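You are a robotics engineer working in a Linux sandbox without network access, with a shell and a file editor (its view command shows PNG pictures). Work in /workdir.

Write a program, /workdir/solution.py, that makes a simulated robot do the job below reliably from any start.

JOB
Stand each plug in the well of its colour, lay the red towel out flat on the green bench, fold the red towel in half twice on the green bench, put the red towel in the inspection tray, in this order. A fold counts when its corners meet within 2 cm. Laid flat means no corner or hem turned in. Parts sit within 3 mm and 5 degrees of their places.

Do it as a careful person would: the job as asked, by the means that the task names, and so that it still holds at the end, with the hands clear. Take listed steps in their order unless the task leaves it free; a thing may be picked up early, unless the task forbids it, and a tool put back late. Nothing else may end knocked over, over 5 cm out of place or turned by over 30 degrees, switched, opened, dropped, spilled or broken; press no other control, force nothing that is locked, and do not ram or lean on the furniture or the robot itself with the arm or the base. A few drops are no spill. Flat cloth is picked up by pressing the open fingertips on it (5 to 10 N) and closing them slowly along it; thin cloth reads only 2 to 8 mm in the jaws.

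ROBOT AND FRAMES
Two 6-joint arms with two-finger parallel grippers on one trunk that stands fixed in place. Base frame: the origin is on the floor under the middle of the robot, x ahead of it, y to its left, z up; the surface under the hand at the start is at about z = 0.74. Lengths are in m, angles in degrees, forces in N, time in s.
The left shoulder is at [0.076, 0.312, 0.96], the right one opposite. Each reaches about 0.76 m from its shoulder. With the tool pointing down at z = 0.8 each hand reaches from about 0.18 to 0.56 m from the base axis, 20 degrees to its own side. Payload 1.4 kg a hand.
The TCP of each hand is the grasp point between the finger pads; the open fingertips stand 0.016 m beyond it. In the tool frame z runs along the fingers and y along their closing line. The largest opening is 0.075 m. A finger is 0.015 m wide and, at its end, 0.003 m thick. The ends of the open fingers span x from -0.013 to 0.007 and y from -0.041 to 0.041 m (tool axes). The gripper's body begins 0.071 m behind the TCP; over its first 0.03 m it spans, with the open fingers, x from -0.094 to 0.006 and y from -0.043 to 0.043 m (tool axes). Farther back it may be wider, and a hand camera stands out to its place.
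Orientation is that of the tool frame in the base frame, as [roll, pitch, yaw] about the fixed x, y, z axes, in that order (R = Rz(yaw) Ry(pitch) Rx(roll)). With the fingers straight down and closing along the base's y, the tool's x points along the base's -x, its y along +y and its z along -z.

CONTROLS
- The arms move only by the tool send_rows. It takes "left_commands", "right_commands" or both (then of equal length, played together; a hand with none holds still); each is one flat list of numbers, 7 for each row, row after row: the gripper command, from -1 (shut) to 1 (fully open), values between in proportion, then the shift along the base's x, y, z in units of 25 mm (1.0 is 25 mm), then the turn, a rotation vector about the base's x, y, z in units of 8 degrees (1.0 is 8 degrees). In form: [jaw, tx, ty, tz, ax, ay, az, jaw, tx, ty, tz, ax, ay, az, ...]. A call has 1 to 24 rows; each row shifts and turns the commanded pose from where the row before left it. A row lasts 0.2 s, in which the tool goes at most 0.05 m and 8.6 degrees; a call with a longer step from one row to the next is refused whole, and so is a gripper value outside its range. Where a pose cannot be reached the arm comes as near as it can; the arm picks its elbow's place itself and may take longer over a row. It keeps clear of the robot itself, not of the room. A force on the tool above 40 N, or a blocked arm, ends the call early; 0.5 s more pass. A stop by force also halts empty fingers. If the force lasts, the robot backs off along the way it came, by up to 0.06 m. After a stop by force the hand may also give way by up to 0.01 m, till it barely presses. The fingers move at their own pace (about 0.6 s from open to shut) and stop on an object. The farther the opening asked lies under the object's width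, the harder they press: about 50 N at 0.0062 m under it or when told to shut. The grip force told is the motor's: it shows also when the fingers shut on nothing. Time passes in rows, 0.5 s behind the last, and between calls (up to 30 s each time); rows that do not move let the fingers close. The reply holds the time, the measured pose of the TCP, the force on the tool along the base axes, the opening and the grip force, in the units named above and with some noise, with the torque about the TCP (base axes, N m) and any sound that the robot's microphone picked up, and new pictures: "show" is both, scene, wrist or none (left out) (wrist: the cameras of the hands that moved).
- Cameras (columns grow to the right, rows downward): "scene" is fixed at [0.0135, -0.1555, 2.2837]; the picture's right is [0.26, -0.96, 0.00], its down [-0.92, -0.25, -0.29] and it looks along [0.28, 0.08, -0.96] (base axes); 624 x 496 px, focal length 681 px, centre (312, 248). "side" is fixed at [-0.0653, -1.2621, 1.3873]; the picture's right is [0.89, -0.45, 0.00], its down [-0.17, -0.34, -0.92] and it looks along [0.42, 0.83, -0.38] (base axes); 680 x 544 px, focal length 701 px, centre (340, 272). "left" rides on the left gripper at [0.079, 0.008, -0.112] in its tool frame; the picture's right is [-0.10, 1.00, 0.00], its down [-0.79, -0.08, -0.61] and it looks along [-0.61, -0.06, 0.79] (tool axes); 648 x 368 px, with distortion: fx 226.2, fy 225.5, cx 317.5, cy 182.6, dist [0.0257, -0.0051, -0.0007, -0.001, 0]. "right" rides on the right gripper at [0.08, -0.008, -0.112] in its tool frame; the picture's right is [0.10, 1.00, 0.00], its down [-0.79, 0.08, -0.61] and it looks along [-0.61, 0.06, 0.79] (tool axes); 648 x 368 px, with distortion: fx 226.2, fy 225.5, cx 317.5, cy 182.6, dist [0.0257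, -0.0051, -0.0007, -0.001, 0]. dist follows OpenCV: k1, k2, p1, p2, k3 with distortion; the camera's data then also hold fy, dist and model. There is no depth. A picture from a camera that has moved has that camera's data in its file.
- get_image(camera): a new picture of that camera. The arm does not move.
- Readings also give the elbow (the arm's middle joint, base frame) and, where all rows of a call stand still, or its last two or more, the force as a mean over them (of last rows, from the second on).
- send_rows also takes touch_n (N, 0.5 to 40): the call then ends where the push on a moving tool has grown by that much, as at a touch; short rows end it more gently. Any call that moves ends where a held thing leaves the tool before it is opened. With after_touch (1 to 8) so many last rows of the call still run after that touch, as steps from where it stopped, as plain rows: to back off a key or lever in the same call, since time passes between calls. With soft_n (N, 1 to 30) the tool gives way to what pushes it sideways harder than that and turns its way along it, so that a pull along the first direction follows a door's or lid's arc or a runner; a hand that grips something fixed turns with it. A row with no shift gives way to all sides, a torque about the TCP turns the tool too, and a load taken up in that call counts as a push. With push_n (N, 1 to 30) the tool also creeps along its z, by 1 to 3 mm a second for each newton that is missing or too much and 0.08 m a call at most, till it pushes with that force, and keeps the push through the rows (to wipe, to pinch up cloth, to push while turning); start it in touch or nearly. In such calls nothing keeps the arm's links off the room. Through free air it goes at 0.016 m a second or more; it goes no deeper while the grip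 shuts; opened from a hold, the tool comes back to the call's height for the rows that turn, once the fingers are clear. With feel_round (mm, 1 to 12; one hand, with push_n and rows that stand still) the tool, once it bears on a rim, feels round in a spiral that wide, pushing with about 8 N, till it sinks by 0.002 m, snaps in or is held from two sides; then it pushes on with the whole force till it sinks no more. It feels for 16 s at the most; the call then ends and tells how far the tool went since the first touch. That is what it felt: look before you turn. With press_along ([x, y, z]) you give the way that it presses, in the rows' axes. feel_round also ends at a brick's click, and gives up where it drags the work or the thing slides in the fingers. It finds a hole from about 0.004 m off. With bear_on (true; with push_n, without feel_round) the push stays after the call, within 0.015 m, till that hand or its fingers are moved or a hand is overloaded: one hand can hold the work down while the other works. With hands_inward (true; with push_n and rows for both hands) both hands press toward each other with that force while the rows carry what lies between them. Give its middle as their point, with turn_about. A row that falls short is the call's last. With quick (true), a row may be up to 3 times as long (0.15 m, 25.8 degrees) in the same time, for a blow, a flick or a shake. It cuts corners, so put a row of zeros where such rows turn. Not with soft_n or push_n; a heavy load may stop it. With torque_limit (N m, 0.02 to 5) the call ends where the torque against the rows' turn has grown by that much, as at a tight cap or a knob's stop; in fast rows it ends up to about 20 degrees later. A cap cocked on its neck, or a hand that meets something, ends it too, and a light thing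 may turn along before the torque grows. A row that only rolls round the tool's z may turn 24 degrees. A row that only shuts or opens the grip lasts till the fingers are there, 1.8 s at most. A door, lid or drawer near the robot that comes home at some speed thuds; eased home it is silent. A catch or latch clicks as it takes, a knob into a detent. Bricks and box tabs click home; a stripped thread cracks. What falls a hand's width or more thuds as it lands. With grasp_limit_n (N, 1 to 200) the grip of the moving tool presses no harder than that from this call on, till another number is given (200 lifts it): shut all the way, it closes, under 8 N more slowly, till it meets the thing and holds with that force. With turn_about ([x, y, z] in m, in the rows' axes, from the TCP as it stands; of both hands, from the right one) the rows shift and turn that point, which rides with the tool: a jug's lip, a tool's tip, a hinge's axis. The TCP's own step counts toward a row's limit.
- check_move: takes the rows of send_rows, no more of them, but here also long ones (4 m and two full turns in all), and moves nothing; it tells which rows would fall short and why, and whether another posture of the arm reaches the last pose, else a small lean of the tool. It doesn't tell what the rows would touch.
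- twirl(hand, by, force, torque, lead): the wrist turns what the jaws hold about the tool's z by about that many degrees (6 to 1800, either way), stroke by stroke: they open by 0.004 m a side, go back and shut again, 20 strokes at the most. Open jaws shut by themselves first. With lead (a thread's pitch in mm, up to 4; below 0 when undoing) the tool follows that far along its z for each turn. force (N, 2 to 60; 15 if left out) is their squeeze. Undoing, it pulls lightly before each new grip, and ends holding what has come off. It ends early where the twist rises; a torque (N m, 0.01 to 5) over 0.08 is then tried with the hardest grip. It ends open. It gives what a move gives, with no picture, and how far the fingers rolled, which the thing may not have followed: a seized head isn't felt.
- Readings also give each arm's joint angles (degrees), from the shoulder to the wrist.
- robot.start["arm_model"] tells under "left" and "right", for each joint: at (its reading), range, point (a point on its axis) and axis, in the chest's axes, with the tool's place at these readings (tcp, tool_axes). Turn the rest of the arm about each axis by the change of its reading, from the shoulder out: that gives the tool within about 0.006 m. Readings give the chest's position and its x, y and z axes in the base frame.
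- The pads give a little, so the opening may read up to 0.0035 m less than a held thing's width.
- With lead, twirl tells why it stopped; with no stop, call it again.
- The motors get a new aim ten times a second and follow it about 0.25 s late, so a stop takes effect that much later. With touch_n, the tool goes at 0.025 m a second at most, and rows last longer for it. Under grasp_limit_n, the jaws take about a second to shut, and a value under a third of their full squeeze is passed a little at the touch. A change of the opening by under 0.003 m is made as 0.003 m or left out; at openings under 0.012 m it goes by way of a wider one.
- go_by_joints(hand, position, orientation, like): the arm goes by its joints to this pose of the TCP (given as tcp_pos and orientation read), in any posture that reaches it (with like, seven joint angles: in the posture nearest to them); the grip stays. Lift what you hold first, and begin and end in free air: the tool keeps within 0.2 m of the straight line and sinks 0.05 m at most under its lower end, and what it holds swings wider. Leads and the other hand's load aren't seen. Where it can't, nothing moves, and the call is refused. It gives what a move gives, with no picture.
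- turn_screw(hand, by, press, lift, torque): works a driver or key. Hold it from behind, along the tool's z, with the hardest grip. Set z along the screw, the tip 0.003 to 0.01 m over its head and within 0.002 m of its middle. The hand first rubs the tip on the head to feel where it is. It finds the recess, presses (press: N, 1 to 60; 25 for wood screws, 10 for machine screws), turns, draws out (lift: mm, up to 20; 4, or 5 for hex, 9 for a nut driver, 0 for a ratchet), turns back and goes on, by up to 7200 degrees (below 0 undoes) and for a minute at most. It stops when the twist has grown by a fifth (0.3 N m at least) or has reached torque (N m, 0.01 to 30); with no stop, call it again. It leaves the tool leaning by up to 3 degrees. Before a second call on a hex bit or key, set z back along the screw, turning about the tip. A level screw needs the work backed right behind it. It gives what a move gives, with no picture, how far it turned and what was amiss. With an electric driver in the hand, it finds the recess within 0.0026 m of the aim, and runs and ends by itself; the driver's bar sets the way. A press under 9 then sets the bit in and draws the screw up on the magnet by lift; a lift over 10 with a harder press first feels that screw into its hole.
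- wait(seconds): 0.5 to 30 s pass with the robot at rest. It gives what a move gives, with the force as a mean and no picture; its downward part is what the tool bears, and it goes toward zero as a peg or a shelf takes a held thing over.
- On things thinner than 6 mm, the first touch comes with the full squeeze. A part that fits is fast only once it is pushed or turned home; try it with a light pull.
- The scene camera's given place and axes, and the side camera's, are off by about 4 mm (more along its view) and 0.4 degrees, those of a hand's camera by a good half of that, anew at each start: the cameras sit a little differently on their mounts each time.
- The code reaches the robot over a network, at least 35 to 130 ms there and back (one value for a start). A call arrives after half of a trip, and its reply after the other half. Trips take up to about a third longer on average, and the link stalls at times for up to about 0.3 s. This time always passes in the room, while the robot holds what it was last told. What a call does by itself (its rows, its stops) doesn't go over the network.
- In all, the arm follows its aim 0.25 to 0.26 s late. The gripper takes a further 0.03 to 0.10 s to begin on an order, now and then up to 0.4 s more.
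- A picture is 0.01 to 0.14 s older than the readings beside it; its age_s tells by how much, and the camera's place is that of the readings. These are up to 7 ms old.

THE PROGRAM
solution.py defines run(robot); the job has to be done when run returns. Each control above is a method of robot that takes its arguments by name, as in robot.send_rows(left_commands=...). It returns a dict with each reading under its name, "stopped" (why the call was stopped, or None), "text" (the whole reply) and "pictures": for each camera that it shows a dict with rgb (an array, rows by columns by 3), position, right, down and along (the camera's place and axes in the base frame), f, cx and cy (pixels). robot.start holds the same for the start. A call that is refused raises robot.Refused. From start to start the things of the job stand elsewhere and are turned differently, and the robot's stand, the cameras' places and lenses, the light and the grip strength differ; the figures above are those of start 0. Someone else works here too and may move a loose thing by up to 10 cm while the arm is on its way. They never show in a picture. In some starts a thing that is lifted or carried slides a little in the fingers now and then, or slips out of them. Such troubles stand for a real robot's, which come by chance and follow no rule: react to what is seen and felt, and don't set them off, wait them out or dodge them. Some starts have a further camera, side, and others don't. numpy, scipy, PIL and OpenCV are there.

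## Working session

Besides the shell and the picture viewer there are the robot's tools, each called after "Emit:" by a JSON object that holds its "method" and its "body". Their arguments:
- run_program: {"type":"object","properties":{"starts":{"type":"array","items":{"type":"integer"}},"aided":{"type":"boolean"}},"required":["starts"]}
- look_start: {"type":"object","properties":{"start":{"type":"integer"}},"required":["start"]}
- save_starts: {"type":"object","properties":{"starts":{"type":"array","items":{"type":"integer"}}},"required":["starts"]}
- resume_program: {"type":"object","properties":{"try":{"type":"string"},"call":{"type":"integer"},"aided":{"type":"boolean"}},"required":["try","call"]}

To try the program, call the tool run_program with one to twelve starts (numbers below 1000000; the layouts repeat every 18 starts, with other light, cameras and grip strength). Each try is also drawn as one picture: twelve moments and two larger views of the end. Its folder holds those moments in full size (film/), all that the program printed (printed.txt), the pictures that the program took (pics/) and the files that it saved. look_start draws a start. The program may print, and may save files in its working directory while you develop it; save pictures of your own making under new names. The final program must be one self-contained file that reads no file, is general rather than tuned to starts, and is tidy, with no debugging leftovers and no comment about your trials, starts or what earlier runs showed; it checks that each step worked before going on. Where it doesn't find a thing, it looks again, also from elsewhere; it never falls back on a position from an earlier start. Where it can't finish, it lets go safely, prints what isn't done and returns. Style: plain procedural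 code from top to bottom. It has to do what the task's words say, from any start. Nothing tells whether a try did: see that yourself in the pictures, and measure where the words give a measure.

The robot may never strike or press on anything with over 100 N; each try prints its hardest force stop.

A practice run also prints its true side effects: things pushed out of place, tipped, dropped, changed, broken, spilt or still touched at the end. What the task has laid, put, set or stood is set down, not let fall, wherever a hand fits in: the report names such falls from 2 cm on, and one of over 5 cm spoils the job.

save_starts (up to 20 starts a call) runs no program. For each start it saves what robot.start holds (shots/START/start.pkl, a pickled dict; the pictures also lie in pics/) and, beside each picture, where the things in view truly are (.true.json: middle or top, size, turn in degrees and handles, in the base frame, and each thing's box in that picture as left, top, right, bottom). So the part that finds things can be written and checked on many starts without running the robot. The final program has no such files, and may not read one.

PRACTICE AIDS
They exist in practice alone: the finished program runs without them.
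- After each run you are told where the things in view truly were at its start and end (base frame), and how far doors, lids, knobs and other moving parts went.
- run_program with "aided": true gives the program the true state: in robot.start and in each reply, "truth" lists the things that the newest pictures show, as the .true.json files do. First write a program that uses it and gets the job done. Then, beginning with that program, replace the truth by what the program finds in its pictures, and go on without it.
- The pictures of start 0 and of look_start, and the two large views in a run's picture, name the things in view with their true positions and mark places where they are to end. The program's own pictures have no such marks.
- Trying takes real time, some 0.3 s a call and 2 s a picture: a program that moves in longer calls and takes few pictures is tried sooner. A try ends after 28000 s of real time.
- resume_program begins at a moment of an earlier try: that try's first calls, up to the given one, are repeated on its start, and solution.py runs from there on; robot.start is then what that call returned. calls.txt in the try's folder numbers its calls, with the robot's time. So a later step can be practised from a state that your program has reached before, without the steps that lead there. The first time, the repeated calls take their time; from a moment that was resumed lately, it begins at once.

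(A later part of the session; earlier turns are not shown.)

View /workdir/dev/a.png

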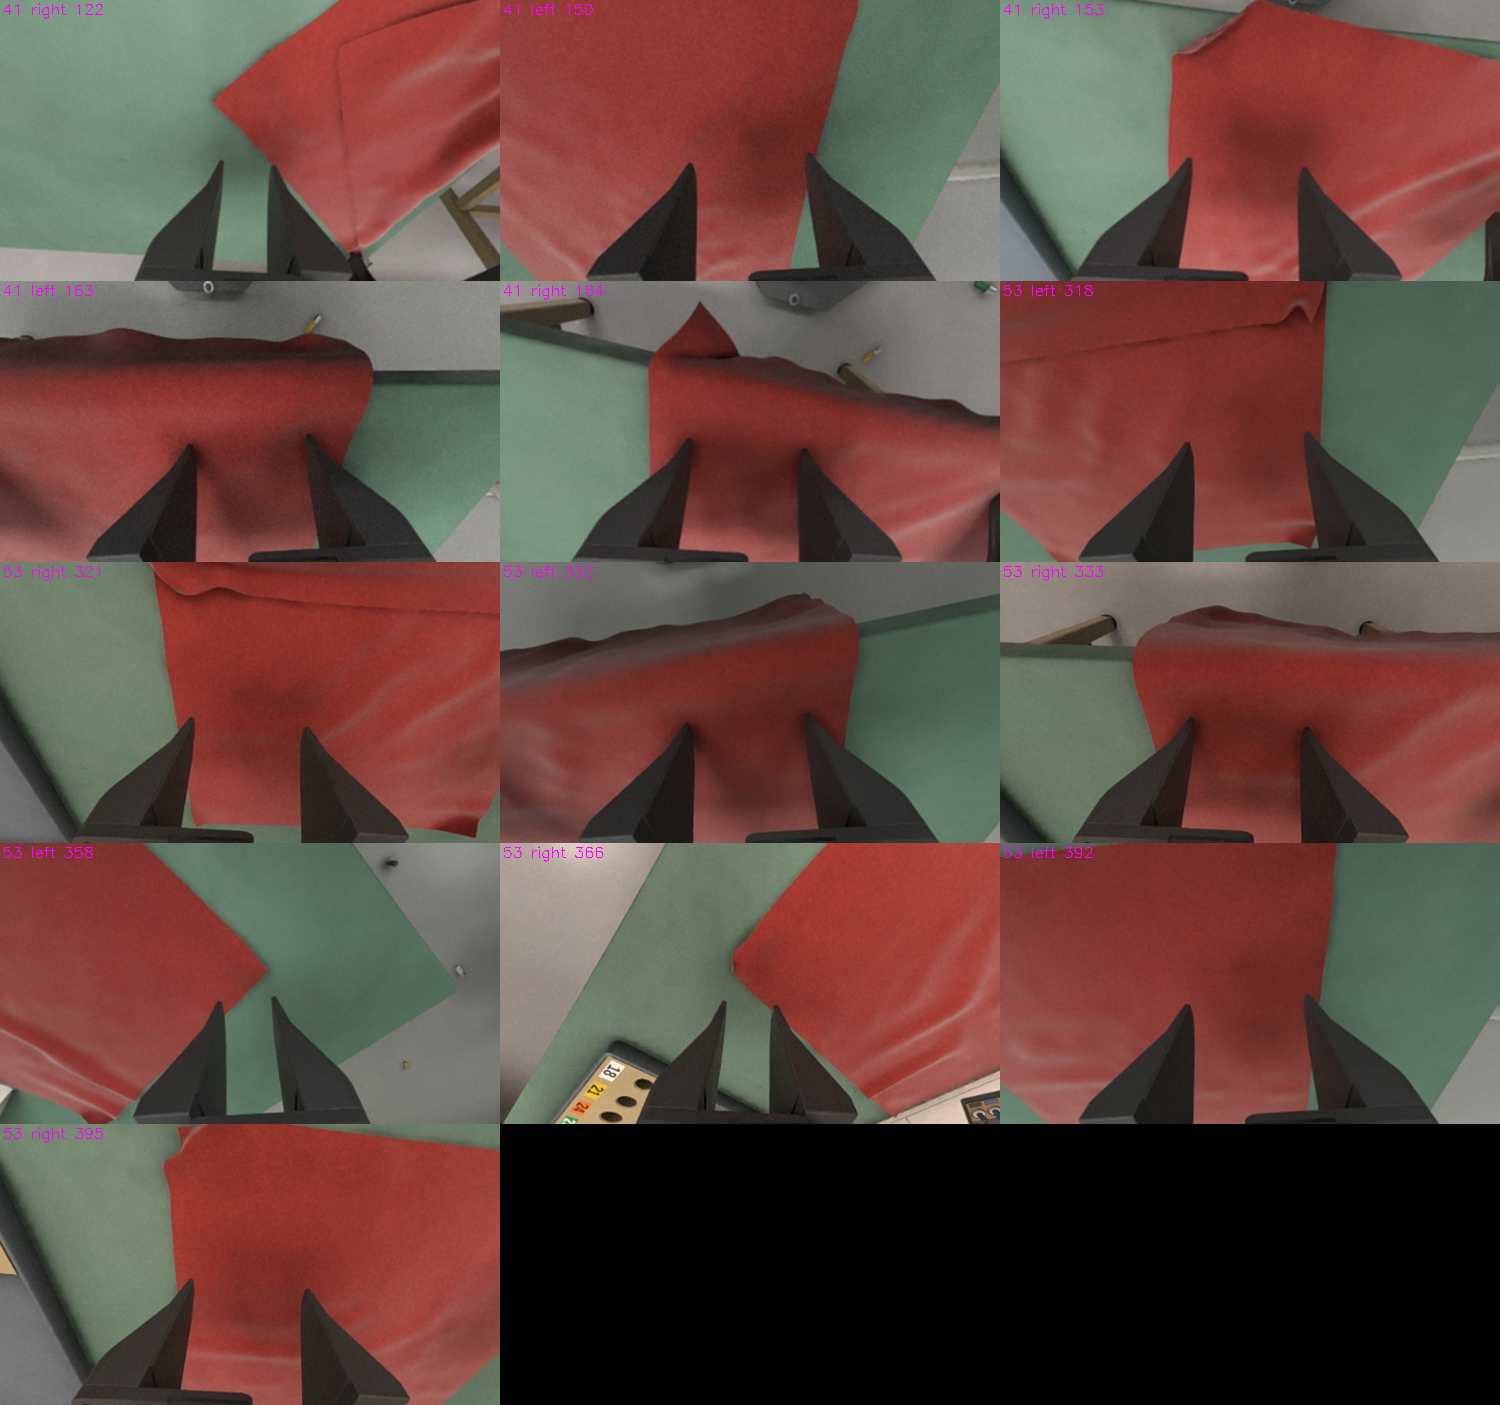

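```bash
cd /workdir; cat > dev/lays.py <<'E'
import sys,re,glob,numpy as np
np.set_printoptions(suppress=True,linewidth=200,precision=0)
def arr(t): return [np.array(x.split(),float) for x in re.findall(r'\[([-\d\. e]+)\]',t)]
for d in sorted(glob.glob('/workdir/runs/%s*'%sys.argv[1]),key=lambda s:int(s.split('start')[1])):
    L=[re.match(r'\[(\d+)\] (.*)',l).groups() for l in open(d+'/notes.txt') if re.match(r'\[(\d+)\] (.*)',l)]
    w={}
    for i,(n,t) in enumerate(L):
        if t.startswith('pinched'): w[t.split()[1]]=float(t.split(' w ')[1].split()[0])*1000
        if t.startswith('TOWEL hanging'): H=arr(t)[0].reshape(4,3)*1000
        if t.startswith('TOWEL laid'):
            C=arr(t)[0].reshape(4,3)*1000; T=np.array(arr(L[i+1][1]))*1000
            if T[0,1]-T[1,1]>400: continue
            nx=next((x for x in L[i+1:] if x[1].startswith('TOWEL')),None)
            if not nx or not nx[1].startswith('TOWEL look'): continue
            D=arr(nx[1])[0].reshape(4,3)*1000
            ks=[int(np.argmin(np.linalg.norm(C-p,axis=1))) for p in T]; far=[k for k in range(4) if k not in ks]
            print(d[-2:],n,'w',w.get('left'),w.get('right'),'hang x',H[ks,0],'far',C[far,0],'corner-tip',*(C[ks]-T),'moved',*(D[ks]-C[ks]),nx[1].split('open ')[1][:4])
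E
python3 dev/lays.py 065
```

```text
36 169 w 1.7 2.4 hang x [104.  86.] far [-40. -20.] corner-tip [ 36. -20.  -3.] [ 3. 15. -4.] moved [ 8. 26. -3.] [-1. -5. -3.] 0.82
36 358 w 2.4 1.9 hang x [82. 70.] far [-36. -20.] corner-tip [ 8.  4. -5.] [0. 2. 2.] moved [-6. 11.  0.] [-5. 20. 17.] 0.84
38 166 w 2.0 2.2 hang x [58. 71.] far [-23. -21.] corner-tip [-2. -2. -1.] [ 16. -12.  -6.] moved [12.  5. -4.] [-5.  0.  0.] 0.87
38 289 w 2.2 2.0 hang x [45. 53.] far [18. 16.] corner-tip [-5. -5. 10.] [0. 1. 3.] moved [-18.   0. -11.] [-12. -10.  -1.] 0.98
38 362 w 2.0 2.0 hang x [64. 48.] far [-28. -51.] corner-tip [ 5. -3. -4.] [ 2. 10. 10.] moved [ 6.  5. 15.] [11. -6. -2.] 0.85
40 150 w 1.8 2.2 hang x [69. 84.] far [  4. -65.] corner-tip [  0. -11.   1.] [ 10. -17.  -8.] moved [ 2. -2.  4.] [ 13. -12.   0.] 0.88
40 225 w 2.2 1.6 hang x [57. 69.] far [ 15. -31.] corner-tip [-3. -9. 11.] [ 0. -3.  2.] moved [-17.  15. -10.] [-12.   3.   0.] 0.97
40 309 w 7.0 2.7 hang x [76. 82.] far [-72. -80.] corner-tip [-10. -13.  -5.] [28.  1. -7.] moved [16. 20. 28.] [-1.  5.  0.] 0.78
40 397 w 1.8 1.8 hang x [24. 46.] far [19. 22.] corner-tip [-2. -9. 13.] [-1.  2.  1.] moved [-11.  18.   0.] [-18.   8.  -6.] 1.0 
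41 140 w 1.9 2.2 hang x [68. 89.] far [ 17. -12.] corner-tip [ 0. -5.  5.] [18. -6. -7.] moved [-20.  10. -14.] [-49.  13.  28.] 0.96
42 254 w 2.3 2.5 hang x [109.  84.] far [ -6. -97.] corner-tip [ 80. -58.  -4.] [21. 16. -5.] moved [ 1. -2.  0.] [-27.  -9.  14.] 0.78
42 291 w 1.9 1.9 hang x [64. 70.] far [ 1. 35.] corner-tip [ 4.  0. 10.] [ 5. -4.  1.] moved [-28.  -5. -15.] [-36.  -8.   7.] 0.97
43 231 w 2.2 8.6 hang x [95. 65.] far [-24. -71.] corner-tip [17. -1. -7.] [  6. -26.  10.] moved [ 3. -4.  1.] [  3.   1. -16.] 0.8 
44 147 w 1.7 2.0 hang x [68. 85.] far [-27. -12.] corner-tip [ 0. -2.  8.] [ 20. -15.  -4.] moved [ -1. -15.  13.] [  1. -11.  -6.] 0.83
44 222 w 1.7 2.0 hang x [63. 74.] far [-31.  -9.] corner-tip [ 0. -8.  9.] [ 3.  9. -4.] moved [0. 0. 4.] [ 12. -17.  13.] 0.86
44 294 w 2.2 2.0 hang x [71. 70.] far [-80. -42.] corner-tip [ 5. -9.  0.] [ 1.  2. -2.] moved [-16.  44.   9.] [-1.  0. -5.] 0.82
44 370 w 2.0 1.4 hang x [59. 62.] far [-5. -9.] corner-tip [ 0. -8. 12.] [1. 2. 7.] moved [6. 8. 4.] [  5. -11.   0.] 0.92
50 336 w 2.1 1.9 hang x [94. 67.] far [-41. -33.] corner-tip [ 15. -28.  -3.] [ -1. -11.   1.] moved [11.  5.  0.] [11. -5.  0.] 0.84
53 156 w 1.8 1.6 hang x [81. 48.] far [  7. -36.] corner-tip [ 32.  24. -11.] [ 2. -1. -2.] moved [4. 1. 1.] [ 8. -2.  0.] 0.86
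53 232 w 1.9 1.8 hang x [27. 47.] far [-24. -13.] corner-tip [ 0. -8. 18.] [ 2.  1. -5.] moved [-14.  -9.   0.] [ 5. -7. 24.] 0.88
53 308 w 1.9 1.8 hang x [53. 53.] far [-41. -85.] corner-tip [  4. -15.  -8.] [  5.   4. -10.] moved [-2. 32. 13.] [7. 8. 2.] 0.83
53 382 w 1.6 2.2 hang x [34. 36.] far [11.  4.] corner-tip [ 0. -2. 12.] [ 0. -1. 11.] moved [-27.  -3. -15.] [-18. -14. -17.] 0.99
```

```bash
cd /workdir; for s in 36 38 40 41 42 43 44 47 48 50 53; do echo -n "$s:$(ls runs/065_start$s/pics | grep -c side.png) "; done; echo; for s in 43 47 48; do echo == $s; grep -v "\] view\|  tip " runs/065_start$s/notes.txt | sed 's/gaps.*//; s/  */ /g' | awk '/TOWEL look.*top -0/{c++} c<1' | cut -c1-150 | tail -16; done
```

```text
36:25 38:18 40:19 41:14 42:26 43:35 44:19 47:31 48:6 50:15 53:19 
== 43
[294] TOWEL dragged [-0.244 0.068 0.001 -0.19 0.294 0.076 -0.263 0.141 0.01 -0.064 0.03 0.001] open 0.44 top 0.076 
[294] end [-0.07 -0.05 0. ] 0.3812 4.2886
[298] corner moved [0.01 0.001 0. ]
[305] pinched right [-0.063 -0.024 0.012] F [-3.2, -3.8, 8.2] w 0.0029 21.7 [-0.054 -0.019 -0.001]
[315] taut 6 0.4204 [5.261 5.196]
[316] TOWEL hanging [ 0.024 0. 0.192 0.03 0.268 0.343 0.098 0.124 0.162 0.086 -0.142 0.292] open 0.19 top 0.386 
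[319] TOWEL laid [-0.234 0.006 0.002 -0.354 0.295 0.033 -0.084 0.11 0.001 -0.292 -0.159 0.013] open 0.59 top 0.033 
[319] tips [-0.319 0.302 0.007] [-0.308 -0.111 0.009]
[325] corner moved [0.002 0.002 0. ]
[332] pinched left [-0.126 0.105 0.017] F [1.9, -0.5, 8.6] w 0.0 34.6 [-0.126 0.105 0.001]
[336] corner moved [-0.01 0.005 0. ]
[342] pinched left [-0.14 0.109 0.017] F [2.9, -0.5, 9.5] w 0.0011 4.0 [-0.139 0.11 0.001]
[343] STOP stopped in row 3 (left hand): the held thing left the tool; the commanded pose is now the measured one
[346] corner moved [-0.023 0.015 0. ]
[352] pinched left [-0.169 0.124 0.017] F [3.2, -1.2, 9.6] w 0.0 26.1 [-0.168 0.124 0.001]
[356] corner moved None
== 47
[171] TOWEL hanging [ 0.072 -0.136 0.061 0.066 -0.238 0.369 0.078 -0.243 0.064 0.129 -0.253 0.004] open 0.12 top 0.381 
[174] TOWEL laid [-0.064 -0.034 0.014 -0.314 -0.136 0.017 -0.071 -0.222 0.01 0.026 -0.265 0.002] open 0.4 top 0.052 
[174] tips [-0.315 0.382 0.01 ] [-0.311 -0.115 0.014]
[180] TOWEL look [-0.064 -0.034 0.014 -0.307 -0.123 0.042 -0.07 -0.221 0.007 0.026 -0.265 0.002] open 0.41 top 0.049 
[181] CHECKPOINT s181 call 181 clock 342.8
[181] DRAG
[185] corner moved [-0.003 0.011 0. ]
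[189] pinched right [-0.304 -0.122 0.018] F [-2.0, -1.1, 11.2] w 0.0022 57.9 [-0.304 -0.122 0.002]
[196] TOWEL dragged [-0.239 0.018 0.008 -0.149 -0.155 0.075 -0.19 0.005 0.001 -0.104 0.233 0.005] open 0.35 top 0.075 
[196] end [-0.1 0.228 0. ] 0.3945 0.6768
[199] corner moved [-0.002 0.003 0. ]
[203] pinched left [-0.092 0.208 0.018] F [-0.9, 1.7, 10.6] w 0.0018 57.6 [-0.088 0.209 0.003]
[219] taut 12 0.492 [4.902 4.506]
[220] TOWEL hanging [-0.021 0.073 0.193 0.034 -0.168 0.373 0.02 0.057 0.164 0.045 0.321 0.354] open 0.24 top 0.38 
[223] TOWEL laid [-0.27 0.125 0.001 -0.294 -0.108 0.034 -0.237 0.109 0.01 -0.318 0.372 0.014] open 0.3 top 0.039 
[223] tips [-0.315 0.374 0.007] [-0.308 -0.116 0.009]
== 48
[100] CHECKPOINT s100 call 100 clock 163.7
[100] DRAG
[103] corner moved [0.001 0.003 0. ]
[110] pinched left [-0.237 0.219 0.017] F [0.9, 0.8, 9.3] w 0.0017 41.5 [-0.237 0.218 0.001]
[117] TOWEL dragged [-0.096 0.255 0.001 -0.168 -0.055 0.005 -0.12 0.21 0.001 -0.157 0.412 0.051] open 0.56 top 0.057 
[117] end [-0.167 -0.05 0. ] 0.4635 0.1454
[120] corner moved [-0. -0.002 0. ]
[127] pinched right [-0.172 -0.029 0.017] F [-2.0, -2.7, 9.5] w 0.0017 46.8 [-0.172 -0.028 0.001]
[139] taut 8 0.5201 [4.595 4.704]
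[140] TOWEL hanging [ 0.048 0.11 0.146 -0.001 -0.148 0.315 0.005 0.115 0.094 0.011 0.371 0.31 ] open 0.32 top 0.325 
[143] TOWEL laid [-0.141 0.181 0.001 -0.307 -0.115 0.021 -0.183 0.145 0.016 -0.312 0.402 0.006] open 0.51 top 0.066 
[143] tips [-0.315 0.403 0.005] [-0.31 -0.116 0.008]
[149] corner moved [0.004 0.007 0. ]
[155] pinched left [-0.18 0.155 0.017] F [3.3, -0.2, 9.0] w 0.002 20.3 [-0.18 0.155 0.001]
[157] STOP stopped in row 7 (left hand): the held thing left the tool; the commanded pose is now the measured one
[157] SLIPPED Slipped('it slipped out of the left hand')
```

```bash
cd /workdir; wc -l src/*; cat src/00_head.py src/10_geometry.py src/20_arm.py
```

```text
    75 src/00_head.py
   136 src/10_geometry.py
   102 src/20_arm.py
   205 src/30_views.py
   225 src/40_motion.py
   199 src/50_calibrate.py
   181 src/55_handles.py
   121 src/60_plugs.py
   283 src/62_plug_moves.py
   191 src/70_cloth_moves.py
   135 src/72_outline.py
   190 src/74_spread.py
   145 src/75_slide.py
   194 src/76_fold.py
    48 src/90_run.py
  2430 total
"""Stand six plugs in their wells, then flatten a towel, fold it twice and lay it in the tray.

All places are kept in the bench frame: origin in the middle of the bench top, x away from
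the robot, y to its left, z up. Lengths are in m.
"""
import itertools
from types import SimpleNamespace as Record

import cv2
import numpy as np
from scipy import ndimage
from scipy.optimize import least_squares

EX, EY, EZ = np.eye(3)
HANDS = ("left", "right")

# The things of the job.
BENCH_Z = 0.74
BENCH_HALF = np.array([0.3497, 0.4593])
BENCH_BEVEL = 0.0012
RACK_TOP = 0.024
RACK_HALF = np.array([0.0385, 0.1203])
WELLS_MIDDLE = np.array([0.0078, 0.0019, 0.0])
WELL_PITCH = 0.040
WELL_FLOOR = 0.008
TRAY_FLOOR = 0.004
TRAY_AHEAD = 0.161
TRAY_HALF = 0.119
COLOURS = ("white", "yellow", "orange", "green", "blue", "black")
FOOT_RADIUS = {colour: 0.009 + 0.0015 * i for i, colour in enumerate(COLOURS)}
FOOT_TOP = 0.020
PLUG_TOP = 0.056
PLUG_ROW = ([-0.012, -0.112, 0.0], [0.012, 0.112, WELL_FLOOR + PLUG_TOP])
HANDLE_RADIUS = 0.0072
LYING_HEIGHT = 0.0095
LYING_TILT = dict(zip(COLOURS, np.radians([93, 96, 97, 100, 100, 94])))
TOWEL_SIDE = 0.352

# The robot.
ARM_BASE = {"left": np.array([0.06, 0.3, 0.96]), "right": np.array([0.06, -0.3, 0.96])}
SHOULDER_OUT, UPPER_ARM, FOREARM, WRIST = 0.02, 0.264, 0.2523, 0.074
FOREARM_BEND = np.radians(13.76)
TCP_FROM_WRIST = np.array([0.044, 0.0, 0.1665])
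JOINT_RANGE = np.radians([[-148, 148], [-88, 118], [22, 175], [-88, 88], [-88, 88], [-118, 118]])
SLAB = ([-0.10, -0.43, 0.797], [0.16, 0.43, 0.86])
POST = ([-0.14, -0.05, 0.0], [-0.02, 0.05, 2.0])
FULL_OPEN = 0.075
TIP = 0.016

# Handling the plugs.
GRIP_HEIGHT = 0.045
PLUG_OPENING = 0.030
CARRY_RISE = 0.09
RELAY_COST = 3.0
HOLDS = list(itertools.product(HANDS, (0, 12, 24, 36, 46, 54, 60, -15, -30, -42, -48)))
TOUCH = 12.0

# Handling the towel.
CLOTH_LEAST = 0.0007
LONGEST_HANG = 0.47
LIGHT_PUSH, FIRM_PUSH = 4.0, 8.0
FULL_SQUEEZE = 200
SLIDE_OPENING = 0.070

# The map of the bench: x down the rows, y along the columns.
CELL = 0.002
MAP_HALF = BENCH_HALF + 0.10


class Trouble(Exception):
    """A step of the job could not be done."""


class Slipped(Exception):
    """A hand has lost what it held."""


# ---------------------------------------------------------------- geometry

def unit(v):
    v = np.asarray(v, float)
    return v / np.maximum(np.linalg.norm(v, axis=-1, keepdims=True), 1e-12)


def length(v):
    return np.linalg.norm(v, axis=-1)


def rotation(vector):
    return cv2.Rodrigues(np.asarray(vector, float))[0]


def rotation_vector(matrix):
    return cv2.Rodrigues(np.ascontiguousarray(matrix))[0].ravel()


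def at_height(xy, z):
    xy = np.asarray(xy, float)[..., :2]
    return np.concatenate([xy, np.full(xy.shape[:-1] + (1,), z)], -1)


def heading(v):
    return np.arctan2(v[1], v[0])


def direction(angle):
    return np.array([np.cos(angle), np.sin(angle), 0.0])


def tool_axes(yaw, lean=0.0, toward=None):
    """Fingers down with the camera behind them as seen along yaw, then leant so that
    the fingers point toward a heading (by default toward yaw)."""
    toward = yaw if toward is None else toward
    return rotation(np.cross(direction(toward), EZ) * lean) @ rotation(EZ * yaw) @ np.diag([-1.0, 1.0, -1.0])


def project(view, points):
    local = (np.asarray(points, float) - view.place) @ view.axes
    x, y = np.moveaxis(local[..., :2] / np.maximum(local[..., 2:], 1e-4), -1, 0)
    k1, k2, p1, p2, k3 = view.dist
    r2 = np.minimum(x * x + y * y, 4.0)
    gain = 1 + k1 * r2 + k2 * r2 ** 2 + k3 * r2 ** 3
    bent = [x * gain + 2 * p1 * x * y + p2 * (r2 + 2 * x * x), y * gain + p1 * (r2 + 2 * y * y) + 2 * p2 * x * y]
    return np.stack(bent, -1) * view.focal + view.centre


def rays(view, pixels):
    pixels = np.asarray(pixels, float)
    lens = np.array([[view.focal[0], 0, view.centre[0]], [0, view.focal[1], view.centre[1]], [0, 0, 1]])
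    flat = cv2.undistortPoints(pixels.reshape(-1, 1, 2), lens, view.dist).reshape(pixels.shape)
    return unit(at_height(flat, 1.0) @ view.axes.T)


def on_plane(view, pixels, z=0.0):
    ray = rays(view, pixels)
    return view.place + ray * ((z - view.place[2]) / np.minimum(ray[..., 2:], -1e-3))


def in_picture(view, pixels, border=1):
    height, width = view.rgb.shape[:2]
    return np.all((pixels >= border) & (pixels <= np.array([width, height]) - 1 - border), -1)


def sample(image, pixels):
    """Values of an image between its pixels."""
    pixels = np.asarray(pixels, np.float32)
    flat = pixels.reshape(-1, 2)
    flat = np.vstack([flat, np.zeros((-len(flat) % 256, 2), np.float32)]).reshape(-1, 256, 2)
    values = cv2.remap(image.astype(np.float32, copy=False), flat, None, cv2.INTER_LINEAR,
                       borderMode=cv2.BORDER_REPLICATE)
    return values.reshape((-1,) + image.shape[2:])[:pixels.size // 2].reshape(pixels.shape[:-1] + image.shape[2:])


def shape_mask(view, corners):
    """The pixels that a convex shape covers."""
    points = np.vstack([np.linspace(a, b, 12) for a, b in itertools.combinations(corners, 2)])
    points = points[unit(points - view.place) @ view.axes[:, 2] > 0.45]
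    mask = np.zeros(view.light.shape, np.uint8)
    if len(points) > 2:
        cv2.fillConvexPoly(mask, cv2.convexHull(np.round(project(view, points)).astype(np.int32)), 1)
    return mask > 0


def nudged(view, change):
    """The view with its camera shifted by change[:3] and turned by change[3:]."""
    return Record(**{**vars(view), "place": view.place + change[:3], "axes": rotation(change[3:]) @ view.axes})


def map_points(z=0.0):
    x, y = (np.arange(-half, half, CELL) + CELL / 2 for half in MAP_HALF)
    return at_height(np.stack(np.meshgrid(x, y, indexing="ij"), -1), z)


def map_place(cells):
    return (np.asarray(cells, float) + 0.5) * CELL - MAP_HALF


def map_value(chart, points):
    cells = (np.asarray(points, float)[..., :2] + MAP_HALF) / CELL - 0.5
    return sample(chart, cells[..., ::-1])


def top_view(view, image, z=0.0):
    """An image of this view, laid out on the map at height z; zero where the view ends."""
    pixels = project(view, map_points(z)).astype(np.float32)
    return cv2.remap(image.astype(np.float32), pixels, None, cv2.INTER_LINEAR)


def blobs(mask):
    """The connected parts of a mask, largest first."""
    count, labels, stats, _ = cv2.connectedComponentsWithStats(mask.astype(np.uint8))
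    order = 1 + np.argsort(-stats[1:, cv2.CC_STAT_AREA])
    return [labels == i for i in order[:12]]


def disc(radius):
    return cv2.getStructuringElement(cv2.MORPH_ELLIPSE, (2 * radius + 1, 2 * radius + 1))


def grown(mask, radius):
    return cv2.dilate(mask.astype(np.uint8), disc(radius)) > 0


def shrunk(mask, radius):
    return cv2.erode(mask.astype(np.uint8), disc(radius)) > 0


def bounding_rectangle(points):
    """Middle, short and long side, and the heading of the short side."""
    middle, (a, b), angle = cv2.minAreaRect(np.asarray(points, np.float32)[:, :2] * 1000)
    return np.array(middle) / 1000, min(a, b) / 1000, max(a, b) / 1000, np.radians(angle + (0 if a < b else 90))


# ---------------------------------------------------------------- the arm and its errors

def chain(hand, q):
    """TCP, tool axes, and the places of shoulder, elbow and the two wrist joints, in the base frame."""
    axes = rotation(EZ * q[0])
    shoulder = ARM_BASE[hand] + SHOULDER_OUT * axes[:, 0]
    along = lambda angle: np.sin(angle) * axes[:, 0] + np.cos(angle) * EZ
    elbow = shoulder + UPPER_ARM * along(q[1])
    wrist = elbow + FOREARM * along(q[1] + q[2] - FOREARM_BEND)
    cuff = wrist + WRIST * along(q[1] + q[2] + q[3])
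    tool = axes @ rotation(EY * (q[1] + q[2] + q[3])) @ rotation(EX * q[4]) @ rotation(EZ * q[5])
    return cuff + tool @ TCP_FROM_WRIST, tool, np.array([shoulder, elbow, wrist, cuff])


def joints_for(hand, place, axes):
    """Joint angles for a pose in the base frame; the elbow's is far out of range if the pose is too far."""
    cuff = place - axes @ TCP_FROM_WRIST - ARM_BASE[hand]
    turn = heading(cuff)
    local = rotation(-EZ * turn) @ axes
    pitch = np.arctan2(local[0, 2], local[2, 2]) % (2 * np.pi)
    out = length(cuff[:2]) - SHOULDER_OUT - WRIST * np.sin(pitch)
    up = cuff[2] - WRIST * np.cos(pitch)
    cosine = (out ** 2 + up ** 2 - UPPER_ARM ** 2 - FOREARM ** 2) / (2 * UPPER_ARM * FOREARM)
    bend = np.arccos(np.clip(cosine, -1, 1)) - 3 * max(cosine - 1, 0)
    lift = np.arctan2(out, up) - np.arctan2(FOREARM * np.sin(bend), UPPER_ARM + FOREARM * np.cos(bend))
    return np.array([turn, lift, bend + FOREARM_BEND, pitch - lift - bend - FOREARM_BEND,
                     -np.arcsin(np.clip(local[1, 2], -1, 1)), np.arctan2(local[1, 0], local[1, 1])])


def read_pose(reply, hand):
    roll, pitch, yaw = np.radians(reply[hand + "_orientation"])
    return np.array(reply[hand + "_tcp_pos"]), rotation(EZ * yaw) @ rotation(EY * pitch) @ rotation(EX * roll)


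def read_joints(job, hand):
    return joints_for(hand, *read_pose(job.reply, hand))


def joint_errors(q, errors):
    """Offsets of the six joints, with the sag of the three that carry the arm."""
    hand_load = 0.2 * np.sin(q[1] + q[2] + q[3])
    elbow_load = 0.8 * np.sin(q[1] + q[2] - FOREARM_BEND) + hand_load
    loads = np.array([1.2 * np.sin(q[1]) + elbow_load, elbow_load, hand_load])
    return errors[:6] + np.r_[0, errors[6:9] * loads, 0, 0]


def true_pose(job, hand, q, errors=None):
    """Where the tool really is on the bench when the motors read q."""
    errors = job.arms[hand].errors if errors is None else errors
    place, axes, _ = chain(hand, q + joint_errors(q, errors))
    tilt = rotation([*errors[18:20], 0.0])
    return (ARM_BASE[hand] + errors[9:12] + tilt @ (place - ARM_BASE[hand]) - job.origin) @ job.frame, job.frame.T @ tilt @ axes


def motor_joints(job, hand, place, axes):
    """What the motors must read for the tool to be really at this pose."""
    errors = job.arms[hand].errors
    tilt = rotation([*errors[18:20], 0.0])
    from_base = job.frame @ place + job.origin - errors[9:12] - ARM_BASE[hand]
    q = joints_for(hand, ARM_BASE[hand] + from_base @ tilt, tilt.T @ job.frame @ axes)
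    return q - joint_errors(q - joint_errors(q, errors), errors)


def pose(job, hand):
    return true_pose(job, hand, read_joints(job, hand))


def slack(q):
    """Degrees left to the nearest end of a joint's range."""
    return np.degrees(np.minimum(q - JOINT_RANGE[:, 0], JOINT_RANGE[:, 1] - q).min())


def reach(job, hand, place, axes):
    return slack(motor_joints(job, hand, np.asarray(place, float), axes))


def arm_base(job, hand):
    return (ARM_BASE[hand] - job.origin) @ job.frame


def camera_pose(job, hand, q, errors):
    """Place and axes of a hand's camera."""
    place, axes = true_pose(job, hand, q, errors)
    arm = job.arms[hand]
    return place + axes @ (arm.mount_place + errors[12:15]), axes @ rotation(errors[15:18]) @ arm.mount_axes


def new_arm(start, hand):
    """The errors of an arm: 6 joint offsets, 3 sags, the shift of its base, shift and turn of its camera, 2 base tilts."""
    place, axes = read_pose(start, hand)
    view = raw_view(start["pictures"][hand])
    usual_errors = np.r_[np.radians([0, 0.25, -0.1, 0, 0, 0, 0.33, 0.6, 0.5]), 0.002, 0, -0.0037, 0, 0, -0.002, 0, 0, 0, 0, -0.015]
    spread = np.r_[np.radians([0.7, 0.7, 0.7, 3.2, 2.0, 2.0, 0.3, 0.6, 0.5]), [0.006] * 3, [0.002] * 3, [0.005] * 3, 0.004, 0.006]
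    # The readings are about right at the fingertips, so a joint's offset comes with a shift that offsets it.
    link = np.eye(len(spread))
    usual = np.radians([0, 25, 95, 55, 0, 0])
    for i in range(6):
        link[9:12, i] = (chain(hand, usual)[0] - chain(hand, usual + 1e-4 * np.eye(6)[i])[0]) / 1e-4
    return Record(errors=usual_errors, doubt=link @ np.diag(spread ** 2) @ link.T, opening=start[hand + "_grip_width"],
                  least_width=-1.0, mount_place=axes.T @ (view.place - place), mount_axes=axes.T @ view.axes)
```

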